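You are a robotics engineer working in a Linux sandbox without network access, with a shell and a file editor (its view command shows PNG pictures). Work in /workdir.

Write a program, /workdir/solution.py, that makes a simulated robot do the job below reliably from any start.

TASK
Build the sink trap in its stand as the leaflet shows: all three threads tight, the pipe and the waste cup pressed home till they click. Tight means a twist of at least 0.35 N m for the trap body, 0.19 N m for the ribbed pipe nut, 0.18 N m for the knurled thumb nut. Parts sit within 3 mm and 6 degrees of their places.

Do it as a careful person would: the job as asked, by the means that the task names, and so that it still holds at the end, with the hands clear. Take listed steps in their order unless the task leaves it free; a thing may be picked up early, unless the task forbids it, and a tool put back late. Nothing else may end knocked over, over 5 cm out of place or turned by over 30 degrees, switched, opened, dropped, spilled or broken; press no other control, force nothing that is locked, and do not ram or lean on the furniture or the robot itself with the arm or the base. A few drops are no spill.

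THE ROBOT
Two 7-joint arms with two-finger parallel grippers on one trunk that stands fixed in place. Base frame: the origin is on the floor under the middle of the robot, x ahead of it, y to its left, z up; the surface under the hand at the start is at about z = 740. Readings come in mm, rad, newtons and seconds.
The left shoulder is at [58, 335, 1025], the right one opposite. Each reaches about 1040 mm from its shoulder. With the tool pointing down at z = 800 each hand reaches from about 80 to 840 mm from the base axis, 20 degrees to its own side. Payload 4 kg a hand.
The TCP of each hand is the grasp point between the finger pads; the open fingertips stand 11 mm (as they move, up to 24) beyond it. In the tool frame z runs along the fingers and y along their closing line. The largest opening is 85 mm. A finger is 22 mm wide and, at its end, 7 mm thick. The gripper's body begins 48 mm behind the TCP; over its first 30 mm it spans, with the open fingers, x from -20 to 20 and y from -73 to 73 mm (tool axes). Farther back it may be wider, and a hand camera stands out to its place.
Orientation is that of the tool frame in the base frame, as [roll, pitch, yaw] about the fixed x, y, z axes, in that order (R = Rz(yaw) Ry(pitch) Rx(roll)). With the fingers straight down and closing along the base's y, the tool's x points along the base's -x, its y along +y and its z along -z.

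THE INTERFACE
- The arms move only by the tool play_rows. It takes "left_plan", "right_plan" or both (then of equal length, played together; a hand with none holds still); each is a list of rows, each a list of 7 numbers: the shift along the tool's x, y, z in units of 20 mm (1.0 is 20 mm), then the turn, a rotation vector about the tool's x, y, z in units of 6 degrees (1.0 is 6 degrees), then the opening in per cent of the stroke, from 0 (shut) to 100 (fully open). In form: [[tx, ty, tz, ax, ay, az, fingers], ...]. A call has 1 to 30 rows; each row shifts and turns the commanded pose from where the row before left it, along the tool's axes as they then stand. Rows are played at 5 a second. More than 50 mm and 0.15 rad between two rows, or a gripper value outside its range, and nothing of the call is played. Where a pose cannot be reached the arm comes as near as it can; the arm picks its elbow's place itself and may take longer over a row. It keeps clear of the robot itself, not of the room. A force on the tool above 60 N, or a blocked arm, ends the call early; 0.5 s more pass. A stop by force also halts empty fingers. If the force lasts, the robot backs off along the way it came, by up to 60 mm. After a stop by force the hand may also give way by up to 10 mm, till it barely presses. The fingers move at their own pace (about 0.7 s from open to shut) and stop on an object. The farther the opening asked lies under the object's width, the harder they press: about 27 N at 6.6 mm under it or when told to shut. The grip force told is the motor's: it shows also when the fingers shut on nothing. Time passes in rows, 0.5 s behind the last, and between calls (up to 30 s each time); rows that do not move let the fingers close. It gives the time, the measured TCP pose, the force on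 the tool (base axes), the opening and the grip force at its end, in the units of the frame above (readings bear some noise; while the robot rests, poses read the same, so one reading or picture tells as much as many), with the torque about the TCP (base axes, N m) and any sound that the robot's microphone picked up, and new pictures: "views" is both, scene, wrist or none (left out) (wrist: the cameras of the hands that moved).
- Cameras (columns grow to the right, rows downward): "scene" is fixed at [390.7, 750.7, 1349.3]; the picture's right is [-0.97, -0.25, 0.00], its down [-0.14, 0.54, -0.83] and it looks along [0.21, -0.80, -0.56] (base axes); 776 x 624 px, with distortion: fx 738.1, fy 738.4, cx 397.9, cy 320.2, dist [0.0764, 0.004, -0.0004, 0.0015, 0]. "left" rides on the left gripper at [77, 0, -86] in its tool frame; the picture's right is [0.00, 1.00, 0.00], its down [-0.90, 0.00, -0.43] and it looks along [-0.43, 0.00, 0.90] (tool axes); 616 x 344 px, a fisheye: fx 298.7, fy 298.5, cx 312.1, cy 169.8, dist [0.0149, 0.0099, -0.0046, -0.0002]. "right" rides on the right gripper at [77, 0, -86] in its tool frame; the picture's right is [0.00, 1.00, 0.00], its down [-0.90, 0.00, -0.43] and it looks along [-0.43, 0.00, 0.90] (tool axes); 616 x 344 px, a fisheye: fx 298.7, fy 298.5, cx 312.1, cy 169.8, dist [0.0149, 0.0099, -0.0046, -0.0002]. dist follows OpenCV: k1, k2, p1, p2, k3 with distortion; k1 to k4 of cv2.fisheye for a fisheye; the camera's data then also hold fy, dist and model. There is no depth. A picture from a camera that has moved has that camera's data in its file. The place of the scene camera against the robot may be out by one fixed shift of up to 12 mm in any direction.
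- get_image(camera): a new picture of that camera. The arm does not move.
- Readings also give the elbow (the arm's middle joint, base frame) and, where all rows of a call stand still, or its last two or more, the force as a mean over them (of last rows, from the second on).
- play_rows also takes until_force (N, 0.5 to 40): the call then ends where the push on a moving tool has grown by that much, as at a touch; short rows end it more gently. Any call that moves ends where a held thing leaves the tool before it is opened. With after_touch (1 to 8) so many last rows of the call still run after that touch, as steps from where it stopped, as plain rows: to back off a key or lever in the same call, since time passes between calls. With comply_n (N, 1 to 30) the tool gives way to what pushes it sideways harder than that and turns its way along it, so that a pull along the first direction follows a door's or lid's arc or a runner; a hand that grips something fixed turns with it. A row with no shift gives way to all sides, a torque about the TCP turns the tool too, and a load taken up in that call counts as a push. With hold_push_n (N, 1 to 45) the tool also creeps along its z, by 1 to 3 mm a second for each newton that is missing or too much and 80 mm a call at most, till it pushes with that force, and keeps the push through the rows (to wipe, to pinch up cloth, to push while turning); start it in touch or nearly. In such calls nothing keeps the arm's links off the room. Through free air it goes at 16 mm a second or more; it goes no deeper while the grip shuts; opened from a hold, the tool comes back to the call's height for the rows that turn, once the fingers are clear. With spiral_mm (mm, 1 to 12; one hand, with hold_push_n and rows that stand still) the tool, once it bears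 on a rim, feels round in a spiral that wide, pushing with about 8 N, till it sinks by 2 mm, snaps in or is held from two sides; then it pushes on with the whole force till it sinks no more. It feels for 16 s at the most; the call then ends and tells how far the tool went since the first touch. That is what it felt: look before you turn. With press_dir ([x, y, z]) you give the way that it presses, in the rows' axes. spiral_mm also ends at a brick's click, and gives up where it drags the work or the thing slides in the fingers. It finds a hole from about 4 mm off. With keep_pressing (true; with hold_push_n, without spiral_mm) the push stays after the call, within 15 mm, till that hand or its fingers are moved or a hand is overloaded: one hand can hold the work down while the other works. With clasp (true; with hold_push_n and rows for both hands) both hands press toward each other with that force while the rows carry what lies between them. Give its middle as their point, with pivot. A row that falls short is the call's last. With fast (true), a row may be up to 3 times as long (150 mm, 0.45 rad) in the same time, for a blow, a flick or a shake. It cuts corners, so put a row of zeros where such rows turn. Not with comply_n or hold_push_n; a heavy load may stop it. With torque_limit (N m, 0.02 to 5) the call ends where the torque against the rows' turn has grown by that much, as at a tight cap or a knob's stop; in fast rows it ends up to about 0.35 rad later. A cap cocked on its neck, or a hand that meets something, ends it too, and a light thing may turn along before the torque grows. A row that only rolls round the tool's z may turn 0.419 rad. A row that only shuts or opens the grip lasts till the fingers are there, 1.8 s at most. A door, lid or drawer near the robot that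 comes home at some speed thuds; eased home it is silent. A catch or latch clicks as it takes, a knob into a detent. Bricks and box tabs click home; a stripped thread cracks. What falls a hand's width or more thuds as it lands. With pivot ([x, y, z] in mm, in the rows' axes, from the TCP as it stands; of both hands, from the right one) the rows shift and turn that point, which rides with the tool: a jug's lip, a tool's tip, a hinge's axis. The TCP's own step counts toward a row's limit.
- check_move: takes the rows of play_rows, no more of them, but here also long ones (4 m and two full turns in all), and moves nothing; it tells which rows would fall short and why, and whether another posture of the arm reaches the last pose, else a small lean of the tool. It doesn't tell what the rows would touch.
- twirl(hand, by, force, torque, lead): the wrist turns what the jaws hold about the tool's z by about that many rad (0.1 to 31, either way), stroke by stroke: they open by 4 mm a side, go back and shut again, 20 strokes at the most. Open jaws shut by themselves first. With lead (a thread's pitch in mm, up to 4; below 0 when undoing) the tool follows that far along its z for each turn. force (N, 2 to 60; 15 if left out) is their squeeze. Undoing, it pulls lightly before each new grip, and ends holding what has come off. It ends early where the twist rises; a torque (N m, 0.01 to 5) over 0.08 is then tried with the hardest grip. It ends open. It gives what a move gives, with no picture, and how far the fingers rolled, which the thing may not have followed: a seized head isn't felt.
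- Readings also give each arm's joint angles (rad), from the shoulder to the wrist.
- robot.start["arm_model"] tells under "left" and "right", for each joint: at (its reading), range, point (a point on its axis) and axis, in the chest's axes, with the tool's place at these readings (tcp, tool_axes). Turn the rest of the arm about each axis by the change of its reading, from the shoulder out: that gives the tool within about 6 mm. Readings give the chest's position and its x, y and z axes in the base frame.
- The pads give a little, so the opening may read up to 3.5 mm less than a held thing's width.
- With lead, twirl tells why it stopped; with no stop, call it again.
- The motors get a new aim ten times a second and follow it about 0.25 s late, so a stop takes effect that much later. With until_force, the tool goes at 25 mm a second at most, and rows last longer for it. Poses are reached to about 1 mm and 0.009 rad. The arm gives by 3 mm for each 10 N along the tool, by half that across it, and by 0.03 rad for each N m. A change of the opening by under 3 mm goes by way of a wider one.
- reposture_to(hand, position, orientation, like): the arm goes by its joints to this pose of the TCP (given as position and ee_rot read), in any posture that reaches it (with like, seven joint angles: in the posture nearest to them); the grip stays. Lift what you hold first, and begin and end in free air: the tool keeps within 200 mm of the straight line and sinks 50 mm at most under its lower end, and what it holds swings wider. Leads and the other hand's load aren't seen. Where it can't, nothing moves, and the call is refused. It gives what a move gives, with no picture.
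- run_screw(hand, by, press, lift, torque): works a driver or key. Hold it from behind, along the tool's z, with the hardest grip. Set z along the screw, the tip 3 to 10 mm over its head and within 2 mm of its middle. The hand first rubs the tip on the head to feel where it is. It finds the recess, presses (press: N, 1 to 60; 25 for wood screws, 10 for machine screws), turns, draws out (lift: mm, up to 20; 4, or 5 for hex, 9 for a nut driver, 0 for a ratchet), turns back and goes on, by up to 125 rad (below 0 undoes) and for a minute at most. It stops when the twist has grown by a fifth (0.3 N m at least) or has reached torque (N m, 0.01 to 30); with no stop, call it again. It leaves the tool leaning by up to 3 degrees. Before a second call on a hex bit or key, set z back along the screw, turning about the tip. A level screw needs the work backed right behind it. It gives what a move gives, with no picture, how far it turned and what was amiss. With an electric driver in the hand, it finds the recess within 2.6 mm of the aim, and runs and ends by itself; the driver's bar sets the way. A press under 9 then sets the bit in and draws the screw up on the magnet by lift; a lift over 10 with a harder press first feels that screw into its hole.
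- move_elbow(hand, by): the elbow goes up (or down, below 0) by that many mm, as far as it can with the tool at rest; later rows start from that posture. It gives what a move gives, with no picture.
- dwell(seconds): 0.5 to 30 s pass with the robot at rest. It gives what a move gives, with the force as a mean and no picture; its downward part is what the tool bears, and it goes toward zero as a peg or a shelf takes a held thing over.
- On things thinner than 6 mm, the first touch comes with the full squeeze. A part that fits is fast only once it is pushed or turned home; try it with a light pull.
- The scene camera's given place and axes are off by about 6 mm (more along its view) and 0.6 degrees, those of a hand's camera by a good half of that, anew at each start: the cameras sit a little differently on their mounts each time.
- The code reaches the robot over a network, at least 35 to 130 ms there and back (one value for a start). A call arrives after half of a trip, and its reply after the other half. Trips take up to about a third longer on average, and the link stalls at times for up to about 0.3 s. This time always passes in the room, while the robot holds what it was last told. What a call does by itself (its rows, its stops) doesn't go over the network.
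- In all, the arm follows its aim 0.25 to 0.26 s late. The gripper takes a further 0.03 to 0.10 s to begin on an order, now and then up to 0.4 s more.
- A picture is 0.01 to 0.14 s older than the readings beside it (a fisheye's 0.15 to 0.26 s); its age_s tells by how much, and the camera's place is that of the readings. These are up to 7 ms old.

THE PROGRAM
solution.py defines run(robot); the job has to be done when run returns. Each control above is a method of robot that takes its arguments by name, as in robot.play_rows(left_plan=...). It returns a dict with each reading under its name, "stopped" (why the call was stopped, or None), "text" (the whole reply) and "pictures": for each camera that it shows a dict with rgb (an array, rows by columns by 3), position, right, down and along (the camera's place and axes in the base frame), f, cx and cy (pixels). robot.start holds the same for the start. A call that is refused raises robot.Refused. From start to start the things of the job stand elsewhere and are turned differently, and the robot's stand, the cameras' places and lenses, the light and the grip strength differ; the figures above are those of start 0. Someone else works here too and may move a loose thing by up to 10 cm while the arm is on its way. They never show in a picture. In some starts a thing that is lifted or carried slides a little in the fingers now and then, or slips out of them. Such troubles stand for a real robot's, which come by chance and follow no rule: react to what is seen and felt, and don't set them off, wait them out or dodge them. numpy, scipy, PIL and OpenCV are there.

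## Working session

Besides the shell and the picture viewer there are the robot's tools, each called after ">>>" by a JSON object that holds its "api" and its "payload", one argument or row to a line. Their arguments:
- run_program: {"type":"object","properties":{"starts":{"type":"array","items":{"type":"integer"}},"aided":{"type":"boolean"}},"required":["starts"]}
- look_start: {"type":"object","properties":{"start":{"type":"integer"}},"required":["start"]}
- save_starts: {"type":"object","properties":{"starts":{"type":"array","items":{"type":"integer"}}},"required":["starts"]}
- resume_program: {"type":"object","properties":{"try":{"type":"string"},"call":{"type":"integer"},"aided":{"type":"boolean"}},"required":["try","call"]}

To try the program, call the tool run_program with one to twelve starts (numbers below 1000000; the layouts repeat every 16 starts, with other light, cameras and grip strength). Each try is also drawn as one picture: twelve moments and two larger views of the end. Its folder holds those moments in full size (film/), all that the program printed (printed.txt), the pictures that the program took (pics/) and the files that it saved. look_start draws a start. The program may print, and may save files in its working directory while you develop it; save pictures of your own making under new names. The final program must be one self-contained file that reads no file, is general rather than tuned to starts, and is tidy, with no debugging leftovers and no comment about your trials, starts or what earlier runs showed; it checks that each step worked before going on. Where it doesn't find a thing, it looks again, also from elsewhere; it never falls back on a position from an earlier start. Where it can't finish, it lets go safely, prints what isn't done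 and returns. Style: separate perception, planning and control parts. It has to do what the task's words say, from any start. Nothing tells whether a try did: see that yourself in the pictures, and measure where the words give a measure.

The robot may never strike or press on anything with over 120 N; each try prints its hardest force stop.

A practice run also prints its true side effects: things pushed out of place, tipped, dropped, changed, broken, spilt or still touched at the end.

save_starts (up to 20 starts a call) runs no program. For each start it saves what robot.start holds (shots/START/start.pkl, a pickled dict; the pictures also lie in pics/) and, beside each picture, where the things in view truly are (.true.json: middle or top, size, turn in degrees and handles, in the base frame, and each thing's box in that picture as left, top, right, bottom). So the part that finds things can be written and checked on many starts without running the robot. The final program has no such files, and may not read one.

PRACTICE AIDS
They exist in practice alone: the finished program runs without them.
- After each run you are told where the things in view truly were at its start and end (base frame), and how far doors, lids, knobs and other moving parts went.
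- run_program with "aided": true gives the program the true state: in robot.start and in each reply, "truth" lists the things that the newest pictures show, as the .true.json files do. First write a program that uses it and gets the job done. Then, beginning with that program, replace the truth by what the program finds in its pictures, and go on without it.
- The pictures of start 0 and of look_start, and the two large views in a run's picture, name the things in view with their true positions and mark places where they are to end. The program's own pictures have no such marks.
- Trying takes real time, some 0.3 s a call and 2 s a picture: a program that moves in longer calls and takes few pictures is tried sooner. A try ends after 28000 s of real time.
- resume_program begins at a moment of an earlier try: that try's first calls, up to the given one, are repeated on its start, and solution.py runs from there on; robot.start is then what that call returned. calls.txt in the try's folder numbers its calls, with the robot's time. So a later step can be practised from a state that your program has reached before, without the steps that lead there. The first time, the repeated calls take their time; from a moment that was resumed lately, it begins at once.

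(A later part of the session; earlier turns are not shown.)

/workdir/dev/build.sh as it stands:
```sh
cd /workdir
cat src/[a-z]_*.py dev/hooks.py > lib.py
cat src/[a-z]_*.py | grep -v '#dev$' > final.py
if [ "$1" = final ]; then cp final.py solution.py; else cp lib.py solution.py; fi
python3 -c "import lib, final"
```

>>> {"api": "resume_program", "payload": {
  "try": "060_start156",
  "call": 260,
  "aided": true
}}

```text
start 156: the program ran to its end; ended at 506 s after 25 calls; force stops 0; side effects: none; picture: runs/069_start156/film.png
truly, at the start (base frame, mm): trap stand middle [623.0, -88.0, 769.0], turned 171.0 degrees; trap bowl middle [410.0, 17.0, 771.0], turned -147.0 degrees; bowl seal middle [705.0, 120.0, 756.0], turned -90.0 degrees; pipe seal middle [745.0, -190.0, 757.0], turned -90.0 degrees; sink gasket middle [650.0, -310.0, 756.0], turned -90.0 degrees; steel waste flange middle [434.0, -109.0, 748.0], turned 103.0 degrees; trap body middle [780.0, 294.0, 781.0], turned -174.0 degrees; inlet pipe middle [632.0, 117.0, 786.0], turned 137.0 degrees; ribbed pipe nut middle [444.0, -255.0, 749.0], turned 131.0 degrees; waste cup middle [777.0, -52.0, 771.0], turned 40.0 degrees; knurled thumb nut middle [512.0, -213.0, 762.0], turned 175.0 degrees; green drying board middle [655.0, -40.0, 747.0], turned -90.0 degrees
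truly, at the end (base frame, mm): trap stand middle [559.0, -16.0, 769.0], turned 90.0 degrees; trap bowl middle [559.0, -15.0, 798.0], turned 161.0 degrees; bowl seal middle [559.0, -15.0, 819.0], turned -179.0 degrees; pipe seal middle [559.0, -16.0, 892.0], turned -56.0 degrees; sink gasket middle [650.0, -310.0, 756.0], turned -90.0 degrees; steel waste flange middle [434.0, -109.0, 748.0], turned 103.0 degrees; trap body middle [559.0, -5.0, 855.0], turned 89.0 degrees; inlet pipe middle [559.0, -15.0, 904.0], turned 122.0 degrees; ribbed pipe nut middle [444.0, -255.0, 749.0], turned 131.0 degrees; waste cup middle [777.0, -52.0, 771.0], turned 40.0 degrees; knurled thumb nut middle [512.0, -213.0, 762.0], turned 175.0 degrees; green drying board middle [655.0, -40.0, 747.0], turned -90.0 degrees; sink trap leaflet middle [937.0, -133.0, 873.0], turned -88.0 degrees
  seal pipe seal 0.85 t28 z47 | 0.85 t30 z48 | 0.85 t29 z49 |
   true T(558 -13 z927-953 t29 y-57) low side 119
  stroked 2.3 [ 0.7 -0.5  3.9] 34.1
  tamp pipe seal -0.0 [-1.1  0.2  4.5] 34.1
  seal pipe seal 0.91 t1 z0 | 0.89 t7 z1 | 0.88 t7 z1 |
   true T(559 -16 z889-895 t0 y-56) low side 27
SEATED
time 505.9 cpu 1 calls 25 pics 2 MB 125
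```

```bash
cd /workdir; cp w/sol_056.py solution.py; cat w/fk.txt; diff w/sol_056.py final.py
```

```text
The trap is built.
== layout 12 sim 768 cpu 25 site L([560. -15. 747.] t0.0 y115) ['stand'] elbow least 192 raises 1
2163,2164c2163,2167
< def tamp(rig, arm, part, line, opening):
<     """Slides the fingertips down beside the tube that the part is round, and so pushes the part down."""
---
> def tamp(rig, arm, part, line, opening, cocked=None):
>     """Slides the fingertips down beside the tube that the part is round, and so pushes the part down.
> 
>     A seal that lies `cocked`, low on the side of that line, is first stroked outwards and down on its high side.
>     """
2167c2170,2171
<     over = closing_along(arm, [*place.p[:2], world.top() + 8 + reach], line)
---
>     top = max(world.top(), part.highest(cocked or place))
>     over = closing_along(arm, [*place.p[:2], top + 8 + reach], line)
2169c2173,2177
<     rig.align(arm, over)
---
>     if cocked:
>         rig.align(arm, over.moved(heading(line) * 7 - UP * 6))
>         rig.feel(arm, over.moved(heading(line) * 2).at_height(world.rim(part) + 0.3 + reach), force=9, step=1)
>         over = over.moved(heading(line) * 0.6).at_height(arm.pose.p[2] + 0.3)
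>     rig.align(arm, over, within=0.35)
2200c2208
<     """Works the seal down till it is seen lying on its seat. One that hangs on the rim has to be laid anew."""
---
>     """Works the seal down till it is seen lying on its seat. One that stays on the rim has to be laid anew."""
2207c2215
<         if place.tilt > 24:
---
>         if place.tilt > 24 and (seal is not PIPE_SEAL or tries > 2):
2214c2222
<             tamp(rig, arm, seal, line, SEALS[seal].tamping)
---
>             tamp(rig, arm, seal, line, SEALS[seal].tamping, cocked=place if seal is PIPE_SEAL else None)
2229a2238,2244
> def seek_seal(rig, seal):
>     """Looks for a lost seal over the table. One that is not there may hang on the trap, so it is looked for there."""
>     locate(rig, [seal])
>     if seal not in rig.world.places:
>         rig.world.add(seal, rig.world.seat(seal))
> 
> 
2234a2250,2251
>     if part.is_seal and not arm and part not in world.places:
>         seek_seal(rig, part)
```

```bash
cd /workdir; sh dev/build.sh final; cp solution.py w/sol_070.py; awk 'length>120' solution.py; grep -n "trace(\|report(\|DEV\|truth\|open(" solution.py
```

```text
(no output)
```

>>> {"api": "run_program", "payload": {
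  "starts": [160,161,163,164,166,167,168,169,170,172,173,174]
}}

```text
start 160: the program ran to its end; ended at 1173 s after 595 calls; force stops 0; side effects: none; picture: runs/070_start160/film.png
truly, at the start (base frame, mm): trap stand middle [565.0, -65.0, 769.0], turned -33.0 degrees; trap bowl middle [773.0, 216.0, 778.0], turned 50.0 degrees; bowl seal middle [705.0, 120.0, 756.0], turned -90.0 degrees; pipe seal middle [745.0, -190.0, 757.0], turned -90.0 degrees; sink gasket middle [650.0, -310.0, 756.0], turned -90.0 degrees; steel waste flange middle [450.0, -363.0, 748.0], turned 76.0 degrees; trap body middle [698.0, 350.0, 781.0], turned -34.0 degrees; inlet pipe middle [439.0, 100.0, 755.0], turned -89.0 degrees; ribbed pipe nut middle [734.0, -337.0, 756.0], turned -82.0 degrees; waste cup middle [822.0, -306.0, 768.0], turned 94.0 degrees; knurled thumb nut middle [783.0, 1.0, 762.0], turned 110.0 degrees; green drying board middle [655.0, -40.0, 747.0], turned -90.0 degrees
truly, at the end (base frame, mm): trap stand middle [561.0, -1.0, 769.0], turned -91.0 degrees; trap bowl middle [561.0, -1.0, 798.0], turned 13.0 degrees; bowl seal middle [561.0, -1.0, 819.0], turned -127.0 degrees; steel waste flange middle [561.0, -1.0, 967.0], turned 108.0 degrees; trap body middle [561.0, -11.0, 855.0], turned -91.0 degrees; ribbed pipe nut middle [561.0, -1.0, 890.0], turned -51.0 degrees; waste cup middle [561.0, -1.0, 951.0], turned 128.0 degrees; knurled thumb nut middle [561.0, -1.0, 978.0], turned 98.0 degrees
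While trying to put on the waste flange: the waste flange left the fingers.
The trap is built.

start 161: the program ran to its end; ended at 1060 s after 539 calls; force stops 0; side effects: none; picture: runs/070_start161/film.png
truly, at the start (base frame, mm): trap stand middle [605.0, 41.0, 769.0], turned 24.0 degrees; trap bowl middle [649.0, 457.0, 778.0], turned -68.0 degrees; bowl seal middle [705.0, 220.0, 756.0], turned -90.0 degrees; pipe seal middle [745.0, -90.0, 757.0], turned -90.0 degrees; sink gasket middle [650.0, -210.0, 756.0], turned -90.0 degrees; steel waste flange middle [534.0, -130.0, 754.0], turned -126.0 degrees; trap body middle [474.0, 228.0, 777.0], turned 156.0 degrees; inlet pipe middle [740.0, 303.0, 786.0], turned -132.0 degrees; ribbed pipe nut middle [416.0, 60.0, 749.0], turned 8.0 degrees; waste cup middle [773.0, -163.0, 771.0], turned 122.0 degrees; knurled thumb nut middle [677.0, -153.0, 762.0], turned -1.0 degrees; green drying board middle [655.0, 60.0, 747.0], turned -90.0 degrees
truly, at the end (base frame, mm): trap stand middle [545.0, -2.0, 769.0], turned 90.0 degrees; trap bowl middle [545.0, -2.0, 798.0], turned -160.0 degrees; bowl seal middle [545.0, -2.0, 819.0], turned -151.0 degrees; pipe seal middle [545.0, -3.0, 892.0], turned -11.0 degrees; sink gasket middle [545.0, -3.0, 970.0], turned -51.0 degrees; steel waste flange middle [545.0, -2.0, 967.0], turned -140.0 degrees; trap body middle [545.0, 8.0, 855.0], turned 91.0 degrees; inlet pipe middle [545.0, -2.0, 904.0], turned -161.0 degrees; ribbed pipe nut middle [545.0, -2.0, 890.0], turned -79.0 degrees; waste cup middle [545.0, -2.0, 951.0], turned 138.0 degrees; knurled thumb nut middle [545.0, -2.0, 978.0], turned 2.0 degrees
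The trap is built.

start 163: the program ran to its end; ended at 1141 s after 579 calls; force stops 0; side effects: none; picture: runs/070_start163/film.png
truly, at the start (base frame, mm): trap stand middle [729.0, -98.0, 769.0], turned 64.0 degrees; trap bowl middle [512.0, 8.0, 778.0], turned -11.0 degrees; bowl seal middle [705.0, 70.0, 756.0], turned -90.0 degrees; pipe seal middle [745.0, -240.0, 757.0], turned -90.0 degrees; sink gasket middle [650.0, -360.0, 756.0], turned -90.0 degrees; steel waste flange middle [522.0, -88.0, 754.0], turned 153.0 degrees; trap body middle [531.0, 230.0, 781.0], turned -29.0 degrees; inlet pipe middle [624.0, 151.0, 786.0], turned -46.0 degrees; ribbed pipe nut middle [618.0, 75.0, 756.0], turned 80.0 degrees; waste cup middle [792.0, -435.0, 771.0], turned -132.0 degrees; knurled thumb nut middle [708.0, -429.0, 762.0], turned 36.0 degrees; green drying board middle [655.0, -90.0, 747.0], turned -90.0 degrees
truly, at the end (base frame, mm): trap stand middle [394.0, -1.0, 762.0], turned 90.0 degrees; trap bowl middle [395.0, -2.0, 791.0], turned -10.0 degrees; bowl seal middle [394.0, -2.0, 812.0], turned -149.0 degrees; pipe seal middle [394.0, -2.0, 885.0], turned -7.0 degrees; steel waste flange middle [395.0, -2.0, 960.0], turned 168.0 degrees; trap body middle [394.0, -12.0, 848.0], turned -91.0 degrees; inlet pipe middle [395.0, -2.0, 897.0], turned -80.0 degrees; ribbed pipe nut middle [395.0, -2.0, 883.0], turned 56.0 degrees; waste cup middle [395.0, -2.0, 944.0], turned -88.0 degrees; linen tray middle [620.0, 640.0, 754.0], turned -90.0 degrees
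The trap is built.

start 164: the program ran to its end; ended at 1488 s after 912 calls; force stops 0; side effects: none; picture: runs/070_start164/film.png
truly, at the start (base frame, mm): trap stand middle [559.0, -164.0, 769.0], turned 84.0 degrees; trap bowl middle [720.0, -40.0, 778.0], turned 6.0 degrees; bowl seal middle [657.0, 128.0, 756.0], turned -91.0 degrees; pipe seal middle [693.0, -183.0, 757.0], turned -91.0 degrees; sink gasket middle [597.0, -302.0, 756.0], turned -91.0 degrees; steel waste flange middle [467.0, -339.0, 754.0], turned -104.0 degrees; trap body middle [540.0, 193.0, 781.0], turned -22.0 degrees; inlet pipe middle [710.0, 230.0, 786.0], turned -153.0 degrees; ribbed pipe nut middle [435.0, 28.0, 754.0], turned 168.0 degrees; waste cup middle [705.0, -390.0, 771.0], turned -22.0 degrees; knurled thumb nut middle [541.0, -368.0, 762.0], turned 70.0 degrees; green drying board middle [605.0, -32.0, 747.0], turned -91.0 degrees
truly, at the end (base frame, mm): trap stand middle [561.0, 2.0, 769.0], turned 90.0 degrees; trap bowl middle [561.0, 1.0, 798.0], turned -28.0 degrees; bowl seal middle [562.0, 1.0, 819.0], turned -155.0 degrees; pipe seal middle [510.0, 119.0, 750.0], turned -25.0 degrees; steel waste flange middle [561.0, 1.0, 967.0], turned -74.0 degrees; trap body middle [561.0, -9.0, 855.0], turned -92.0 degrees; ribbed pipe nut middle [561.0, 1.0, 890.0], turned 106.0 degrees; knurled thumb nut middle [561.0, 1.0, 978.0], turned 86.0 degrees; linen tray middle [570.0, 690.0, 754.0], turned -90.0 degrees
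While trying to put on the pipe seal: the pipe seal was not gripped well.
While trying to put on the pipe nut: the pipe nut does not go in.
While trying to put on the pipe nut: the pipe nut does not go in.
While trying to put on the pipe nut: the pipe nut does not go in.
While trying to put on the pipe nut: the pipe nut does not go in.
The trap is built.

start 166: the program ran to its end; ended at 1102 s after 589 calls; force stops 0; side effects: none; picture: runs/070_start166/film.png
truly, at the start (base frame, mm): trap stand middle [742.0, 282.0, 769.0], turned -49.0 degrees; trap bowl middle [527.0, 98.0, 778.0], turned -43.0 degrees; bowl seal middle [705.0, 120.0, 756.0], turned -90.0 degrees; pipe seal middle [745.0, -190.0, 757.0], turned -90.0 degrees; sink gasket middle [650.0, -310.0, 756.0], turned -90.0 degrees; steel waste flange middle [414.0, -157.0, 748.0], turned -102.0 degrees; trap body middle [578.0, 319.0, 781.0], turned -141.0 degrees; inlet pipe middle [773.0, -74.0, 786.0], turned 17.0 degrees; ribbed pipe nut middle [791.0, 79.0, 756.0], turned 134.0 degrees; waste cup middle [563.0, -129.0, 771.0], turned 76.0 degrees; knurled thumb nut middle [644.0, 7.0, 762.0], turned -114.0 degrees; green drying board middle [655.0, -40.0, 747.0], turned -90.0 degrees
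truly, at the end (base frame, mm): trap stand middle [425.0, -16.0, 762.0], turned -90.0 degrees; trap bowl middle [426.0, -16.0, 791.0], turned -104.0 degrees; bowl seal middle [425.0, -16.0, 812.0], turned 161.0 degrees; sink gasket middle [426.0, -16.0, 963.0], turned -65.0 degrees; steel waste flange middle [426.0, -16.0, 960.0], turned -80.0 degrees; trap body middle [426.0, -6.0, 848.0], turned 89.0 degrees; inlet pipe middle [426.0, -16.0, 897.0], turned 31.0 degrees; ribbed pipe nut middle [426.0, -16.0, 883.0], turned 102.0 degrees; waste cup middle [426.0, -16.0, 944.0], turned 50.0 degrees; knurled thumb nut middle [426.0, -16.0, 971.0], turned -107.0 degrees
While trying to put on the sink gasket: the sink gasket left the fingers.
The trap is built.

start 167: the program ran to its end; ended at 1134 s after 594 calls; force stops 0; side effects: none; picture: runs/070_start167/film.png
truly, at the start (base frame, mm): trap stand middle [640.0, -32.0, 769.0], turned 178.0 degrees; trap bowl middle [771.0, 318.0, 778.0], turned 145.0 degrees; bowl seal middle [705.0, 120.0, 756.0], turned -90.0 degrees; pipe seal middle [745.0, -190.0, 757.0], turned -90.0 degrees; sink gasket middle [650.0, -310.0, 756.0], turned -90.0 degrees; steel waste flange middle [766.0, -369.0, 754.0], turned 118.0 degrees; trap body middle [478.0, 16.0, 778.0], turned -88.0 degrees; inlet pipe middle [505.0, 259.0, 786.0], turned -21.0 degrees; ribbed pipe nut middle [576.0, -178.0, 756.0], turned -101.0 degrees; waste cup middle [786.0, -81.0, 771.0], turned -24.0 degrees; knurled thumb nut middle [832.0, -283.0, 753.0], turned 83.0 degrees; green drying board middle [655.0, -40.0, 747.0], turned -90.0 degrees
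truly, at the end (base frame, mm): trap stand middle [426.0, -120.0, 762.0], turned -91.0 degrees; trap bowl middle [427.0, -120.0, 791.0], turned 102.0 degrees; bowl seal middle [427.0, -120.0, 812.0], turned -139.0 degrees; pipe seal middle [427.0, -120.0, 885.0], turned -18.0 degrees; sink gasket middle [427.0, -120.0, 963.0], turned -60.0 degrees; steel waste flange middle [427.0, -120.0, 960.0], turned 152.0 degrees; trap body middle [427.0, -130.0, 848.0], turned -91.0 degrees; inlet pipe middle [427.0, -120.0, 897.0], turned -51.0 degrees; ribbed pipe nut middle [427.0, -120.0, 883.0], turned -84.0 degrees; waste cup middle [427.0, -120.0, 944.0], turned -21.0 degrees; knurled thumb nut middle [427.0, -120.0, 971.0], turned -91.0 degrees
The trap is built.

start 168: the program ran to its end; ended at 1092 s after 567 calls; force stops 0; side effects: none; picture: runs/070_start168/film.png
truly, at the start (base frame, mm): trap stand middle [608.0, 34.0, 769.0], turned -95.0 degrees; trap bowl middle [768.0, -50.0, 778.0], turned -131.0 degrees; bowl seal middle [705.0, 170.0, 756.0], turned -90.0 degrees; pipe seal middle [745.0, -140.0, 757.0], turned -90.0 degrees; sink gasket middle [650.0, -260.0, 756.0], turned -90.0 degrees; steel waste flange middle [566.0, -354.0, 754.0], turned -167.0 degrees; trap body middle [466.0, 109.0, 776.0], turned 172.0 degrees; inlet pipe middle [447.0, 249.0, 755.0], turned 88.0 degrees; ribbed pipe nut middle [374.0, -43.0, 749.0], turned -57.0 degrees; waste cup middle [786.0, -338.0, 771.0], turned 90.0 degrees; knurled thumb nut middle [796.0, -126.0, 762.0], turned 13.0 degrees; green drying board middle [655.0, 10.0, 747.0], turned -90.0 degrees
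truly, at the end (base frame, mm): trap stand middle [588.0, -2.0, 769.0], turned -90.0 degrees; trap bowl middle [588.0, -2.0, 798.0], turned 167.0 degrees; bowl seal middle [589.0, -2.0, 819.0], turned -175.0 degrees; pipe seal middle [588.0, -2.0, 892.0], turned -82.0 degrees; sink gasket middle [588.0, -3.0, 970.0], turned -54.0 degrees; steel waste flange middle [588.0, -2.0, 967.0], turned -138.0 degrees; trap body middle [588.0, 8.0, 855.0], turned 90.0 degrees; inlet pipe middle [588.0, -2.0, 904.0], turned 167.0 degrees; ribbed pipe nut middle [588.0, -2.0, 890.0], turned -72.0 degrees; waste cup middle [588.0, -2.0, 951.0], turned 125.0 degrees; knurled thumb nut middle [588.0, -2.0, 978.0], turned 13.0 degrees
The trap is built.

start 169: the program ran to its end; ended at 1085 s after 571 calls; force stops 0; side effects: none; picture: runs/070_start169/film.png
truly, at the start (base frame, mm): trap stand middle [451.0, -63.0, 766.0], turned 178.0 degrees; trap bowl middle [766.0, 333.0, 778.0], turned -170.0 degrees; bowl seal middle [705.0, 120.0, 756.0], turned -90.0 degrees; pipe seal middle [745.0, -190.0, 757.0], turned -90.0 degrees; sink gasket middle [650.0, -310.0, 756.0], turned -90.0 degrees; steel waste flange middle [613.0, -179.0, 754.0], turned -116.0 degrees; trap body middle [569.0, 299.0, 781.0], turned -170.0 degrees; inlet pipe middle [807.0, 23.0, 786.0], turned 100.0 degrees; ribbed pipe nut middle [628.0, 88.0, 756.0], turned 64.0 degrees; waste cup middle [696.0, -398.0, 771.0], turned -16.0 degrees; knurled thumb nut middle [781.0, -243.0, 762.0], turned -25.0 degrees; green drying board middle [655.0, -40.0, 747.0], turned -90.0 degrees
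truly, at the end (base frame, mm): trap stand middle [544.0, -31.0, 769.0], turned 90.0 degrees; trap bowl middle [544.0, -32.0, 798.0], turned 92.0 degrees; bowl seal middle [544.0, -32.0, 819.0], turned 172.0 degrees; pipe seal middle [544.0, -32.0, 892.0], turned -68.0 degrees; sink gasket middle [544.0, -31.0, 970.0], turned -53.0 degrees; steel waste flange middle [544.0, -32.0, 967.0], turned -102.0 degrees; trap body middle [545.0, -22.0, 855.0], turned 88.0 degrees; inlet pipe middle [544.0, -32.0, 904.0], turned 108.0 degrees; ribbed pipe nut middle [544.0, -32.0, 890.0], turned -54.0 degrees; waste cup middle [544.0, -32.0, 951.0], turned -32.0 degrees; knurled thumb nut middle [544.0, -32.0, 978.0], turned -27.0 degrees
While trying to put on the pipe seal: the right hand met something.
The trap is built.

start 170: the program ran to its end; ended at 1099 s after 585 calls; force stops 0; side effects: none; picture: runs/070_start170/film.png
truly, at the start (base frame, mm): trap stand middle [653.0, 26.0, 769.0], turned 91.0 degrees; trap bowl middle [546.0, 242.0, 778.0], turned -179.0 degrees; bowl seal middle [705.0, 220.0, 756.0], turned -90.0 degrees; pipe seal middle [745.0, -90.0, 757.0], turned -90.0 degrees; sink gasket middle [650.0, -210.0, 756.0], turned -90.0 degrees; steel waste flange middle [737.0, -251.0, 754.0], turned -72.0 degrees; trap body middle [495.0, 124.0, 781.0], turned -176.0 degrees; inlet pipe middle [390.0, 202.0, 779.0], turned 89.0 degrees; ribbed pipe nut middle [496.0, -176.0, 756.0], turned -69.0 degrees; waste cup middle [778.0, 40.0, 771.0], turned -128.0 degrees; knurled thumb nut middle [445.0, -3.0, 756.0], turned 139.0 degrees; green drying board middle [655.0, 60.0, 747.0], turned -90.0 degrees
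truly, at the end (base frame, mm): trap stand middle [575.0, 0.0, 769.0], turned 90.0 degrees; trap bowl middle [576.0, 0.0, 798.0], turned -89.0 degrees; bowl seal middle [576.0, 0.0, 819.0], turned -17.0 degrees; sink gasket middle [575.0, 0.0, 970.0], turned -65.0 degrees; steel waste flange middle [575.0, 0.0, 967.0], turned -60.0 degrees; trap body middle [575.0, -10.0, 855.0], turned -92.0 degrees; ribbed pipe nut middle [576.0, 0.0, 890.0], turned -56.0 degrees; waste cup middle [576.0, 0.0, 951.0], turned -129.0 degrees; knurled thumb nut middle [576.0, 0.0, 978.0], turned 110.0 degrees
While trying to put on the waste flange: the waste flange left the fingers.
The trap is built.

start 172: the program ran to its end; ended at 1097 s after 545 calls; force stops 0; side effects: none; picture: runs/070_start172/film.png
truly, at the start (base frame, mm): trap stand middle [623.0, -88.0, 769.0], turned 171.0 degrees; trap bowl middle [410.0, 17.0, 771.0], turned -147.0 degrees; bowl seal middle [705.0, 120.0, 756.0], turned -90.0 degrees; pipe seal middle [745.0, -190.0, 757.0], turned -90.0 degrees; sink gasket middle [650.0, -310.0, 756.0], turned -90.0 degrees; steel waste flange middle [434.0, -109.0, 748.0], turned 103.0 degrees; trap body middle [780.0, 294.0, 781.0], turned -174.0 degrees; inlet pipe middle [632.0, 117.0, 786.0], turned 137.0 degrees; ribbed pipe nut middle [444.0, -255.0, 749.0], turned 131.0 degrees; waste cup middle [777.0, -52.0, 771.0], turned 40.0 degrees; knurled thumb nut middle [512.0, -213.0, 762.0], turned 175.0 degrees; green drying board middle [655.0, -40.0, 747.0], turned -90.0 degrees
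truly, at the end (base frame, mm): trap stand middle [546.0, 2.0, 769.0], turned -90.0 degrees; trap bowl middle [546.0, 2.0, 798.0], turned 99.0 degrees; bowl seal middle [546.0, 2.0, 819.0], turned -170.0 degrees; pipe seal middle [546.0, 2.0, 892.0], turned -62.0 degrees; sink gasket middle [546.0, 1.0, 970.0], turned -60.0 degrees; steel waste flange middle [547.0, 2.0, 967.0], turned 104.0 degrees; trap body middle [546.0, 12.0, 855.0], turned 88.0 degrees; inlet pipe middle [546.0, 2.0, 904.0], turned 120.0 degrees; ribbed pipe nut middle [546.0, 2.0, 890.0], turned 138.0 degrees; waste cup middle [546.0, 2.0, 951.0], turned 41.0 degrees; knurled thumb nut middle [546.0, 2.0, 978.0], turned 179.0 degrees
While trying to put on the trap body: the trap body left the fingers.
The trap is built.

start 173: the program ran to its end; ended at 1356 s after 775 calls; force stops 0; side effects: none; picture: runs/070_start173/film.png
truly, at the start (base frame, mm): trap stand middle [527.0, 66.0, 769.0], turned 1.0 degrees; trap bowl middle [355.0, 122.0, 771.0], turned 161.0 degrees; bowl seal middle [655.0, 170.0, 756.0], turned -90.0 degrees; pipe seal middle [695.0, -140.0, 757.0], turned -90.0 degrees; sink gasket middle [600.0, -260.0, 756.0], turned -90.0 degrees; steel waste flange middle [701.0, -261.0, 754.0], turned -85.0 degrees; trap body middle [544.0, 224.0, 781.0], turned 86.0 degrees; inlet pipe middle [614.0, 351.0, 786.0], turned -24.0 degrees; ribbed pipe nut middle [605.0, -111.0, 756.0], turned 156.0 degrees; waste cup middle [424.0, -75.0, 764.0], turned 34.0 degrees; knurled thumb nut middle [392.0, -197.0, 755.0], turned -59.0 degrees; green drying board middle [605.0, 10.0, 747.0], turned -90.0 degrees
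truly, at the end (base frame, mm): trap stand middle [528.0, 66.0, 769.0], turned 1.0 degrees; trap bowl middle [529.0, 65.0, 798.0], turned -130.0 degrees; bowl seal middle [529.0, 66.0, 819.0], turned -18.0 degrees; sink gasket middle [529.0, 65.0, 970.0], turned -58.0 degrees; steel waste flange middle [529.0, 65.0, 967.0], turned -69.0 degrees; trap body middle [539.0, 65.0, 855.0], turned -1.0 degrees; inlet pipe middle [529.0, 65.0, 904.0], turned -57.0 degrees; ribbed pipe nut middle [529.0, 65.0, 890.0], turned 93.0 degrees; waste cup middle [529.0, 65.0, 951.0], turned -26.0 degrees; knurled thumb nut middle [529.0, 65.0, 978.0], turned 25.0 degrees
While trying to put on the trap body: the trap body left the fingers.
While trying to put on the sink gasket: the sink gasket left the fingers.
While trying to put on the sink gasket: the right hand met something.
While trying to put on the waste flange: the waste flange left the fingers.
The trap is built.

start 174: the program ran to its end; ended at 586 s after 328 calls; force stops 6, the hardest at 76 N; side effects: trap body is still touched; picture: runs/070_start174/film.png
truly, at the start (base frame, mm): trap stand middle [637.0, -10.0, 769.0], turned -70.0 degrees; trap bowl middle [492.0, 228.0, 778.0], turned -117.0 degrees; bowl seal middle [655.0, 170.0, 756.0], turned -90.0 degrees; pipe seal middle [695.0, -140.0, 757.0], turned -90.0 degrees; sink gasket middle [600.0, -260.0, 756.0], turned -90.0 degrees; steel waste flange middle [756.0, -259.0, 754.0], turned -99.0 degrees; trap body middle [667.0, 331.0, 781.0], turned -108.0 degrees; inlet pipe middle [742.0, 167.0, 786.0], turned -89.0 degrees; ribbed pipe nut middle [384.0, 13.0, 749.0], turned 30.0 degrees; waste cup middle [622.0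, -347.0, 771.0], turned -46.0 degrees; knurled thumb nut middle [394.0, 96.0, 755.0], turned -122.0 degrees; green drying board middle [605.0, 10.0, 747.0], turned -90.0 degrees; sink trap leaflet middle [876.0, 6.0, 873.0], turned -89.0 degrees
truly, at the end (base frame, mm): trap stand middle [529.0, 1.0, 769.0], turned -90.0 degrees; trap bowl middle [603.0, 369.0, 781.0], turned -94.0 degrees; bowl seal middle [606.0, 367.0, 802.0], turned -86.0 degrees; pipe seal middle [695.0, -140.0, 757.0], turned -90.0 degrees; sink gasket middle [600.0, -260.0, 756.0], turned -90.0 degrees; steel waste flange middle [756.0, -259.0, 754.0], turned -99.0 degrees; trap body middle [609.0, 353.0, 843.0], turned -101.0 degrees; inlet pipe middle [742.0, 167.0, 786.0], turned -89.0 degrees; ribbed pipe nut middle [384.0, 13.0, 749.0], turned 30.0 degrees; waste cup middle [622.0, -347.0, 771.0], turned -46.0 degrees; knurled thumb nut middle [367.0, 102.0, 755.0], turned -101.0 degrees; green drying board middle [605.0, 10.0, 747.0], turned -90.0 degrees; linen tray middle [570.0, 740.0, 754.0], turned -90.0 degrees; sink trap leaflet middle [876.0, 6.0, 873.0], turned -89.0 degrees
While trying to put on the trap body: the bowl is not where it was built.
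While trying to put on the trap body: the bowl is not where it was built.
While trying to put on the trap body: the bowl is not where it was built.
While trying to put on the trap body: the bowl is not where it was built.
While trying to put on the trap body: the bowl is not where it was built.
While trying to put on the trap body: the bowl is not where it was built.
While trying to put on the trap body: the bowl is not where it was built.
While trying to take the hands clear: a move was stopped: stopped in row 3 (left hand): the force on the tool passed its limit at 64 N (the readings are from after the stop); the commanded pose is now the measured one.
While trying to take the hands clear: a hand did not get to its goal.
While trying to take the hands clear: a move was stopped: stopped in row 2 (left hand): the force on the tool passed its limit at 76 N (the readings are from after the stop); the commanded pose is now the measured one.
While trying to take the hands clear: a move was stopped: stopped in row 3 (left hand): the force on the tool passed its limit at 65 N (the readings are from after the stop); the commanded pose is now the measured one.
While trying to take the hands clear: a move was stopped: stopped in row 3 (left hand): the force on the tool passed its limit at 65 N (the readings are from after the stop); the commanded pose is now the measured one.
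While trying to take the hands clear: a move was stopped: stopped in row 3 (left hand): the force on the tool passed its limit at 67 N (the readings are from after the stop); the commanded pose is now the measured one.
While trying to take the hands clear: a move was stopped: stopped in row 3 (left hand): the force on the tool passed its limit at 62 N (the readings are from after the stop); the commanded pose is now the measured one.
Not done: put on the trap body; tighten the trap body; turn the outlet along the stand; put on the inlet pipe; put on the pipe seal; put on the pipe nut; tighten the pipe nut; put on the waste cup; put on the sink gasket; put on the waste flange; put on the thumb nut; tighten the thumb nut; turn the outlet along the stand; press the snaps home
```

```bash
cd /workdir; cmp solution.py w/sol_070.py && echo same; ls runs/070_start174/pics | grep png | tr '\n' ' ' | cut -c350-1400; echo; ls runs/070_start164/pics | grep png | tr '\n' ' ' | cut -c500-1500; cat > w/x6.py <<'EOF'
import sys,glob,cv2,numpy as np,re,os
def sheet(run,lo,hi,n,out):
    ps=sorted(glob.glob('/workdir/runs/%s/pics/*.png'%run))
    ps=[p for p in ps if lo<=int(os.path.basename(p)[:3])<=hi][:n]; t=[]
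    for p in ps:
        im=cv2.resize(cv2.imread(p)[:,108:508],(320,275)); cv2.putText(im,os.path.basename(p)[:-4],(4,18),0,.6,(0,255,255),2); t.append(im)
    while len(t)%5: t.append(t[0]*0)
    cv2.imwrite(out,np.vstack([np.hstack(t[i:i+5]) for i in range(0,len(t),5)]))
sheet('070_start174',60,200,20,'/workdir/w/x6a.png'); sheet('070_start164',235,420,20,'/workdir/w/x6b.png')
EOF
python w/x6.py
```

```text
same
png 070_left.png 072_left.png 085_left.png 098_left.png 100_left.png 107_left.png 111_left.png 129_left.png 131_left.png 133_left.png 143_left.png 154_left.png 157_left.png 159_left.png 161_left.png 163_right.png 165_left.png 166_right.png 168_left.png 169_right.png 174_left.png 175_right.png 182_left.png 184_left.png 187_left.png 189_left.png 190_right.png 192_left.png 193_right.png 195_left.png 196_right.png 199_left.png 200_right.png 207_left.png 209_left.png 211_left.png 214_left.png 215_right.png 217_left.png 218_right.png 220_left.png 221_right.png 223_left.png 224_right.png 231_left.png 233_left.png 236_left.png 238_left.png 239_right.png 241_left.png 242_right.png 244_left.png 245_right.png 250_left.png 251_right.png 257_left.png 259_left.png 262_left.png 264_left.png 265_right.png 267_left.png 268_right.png 272_left.png 273_right.png 275_left.png 276_right.png 282_left.png 285_left.png 287_left.png 289_left.png 290_right.png 292_left.png 293_right.png 295_left.png 296_right.png 298_left.png 299_right.png 306_left.png 308_left.

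png 141_left.png 143_left.png 146_left.png 158_left.png 186_right.png 227_right.png 244_right.png 257_right.png 260_left.png 263_left.png 271_left.png 283_right.png 285_right.png 305_right.png 307_right.png 319_right.png 327_right.png 341_right.png 343_right.png 358_right.png 360_right.png 363_right.png 371_right.png 377_right.png 388_right.png 394_right.png 404_right.png 415_right.png 423_right.png 436_left.png 438_left.png 447_left.png 457_left.png 468_left.png 478_left.png 485_left.png 495_left.png 506_left.png 518_right.png 520_right.png 531_right.png 541_right.png 551_right.png 561_right.png 569_right.png 579_right.png 589_right.png 602_left.png 604_left.png 615_left.png 625_left.png 636_left.png 643_left.png 649_left.png 657_left.png 667_left.png 680_right.png 682_right.png 691_right.png 701_right.png 707_right.png 717_right.png 741_right.png 785_right.png 788_right.png 799_right.png 811_right.png 813_right.png 824_right.png 830_right.png 843_right.png 845_right.png 847_right.png 
```

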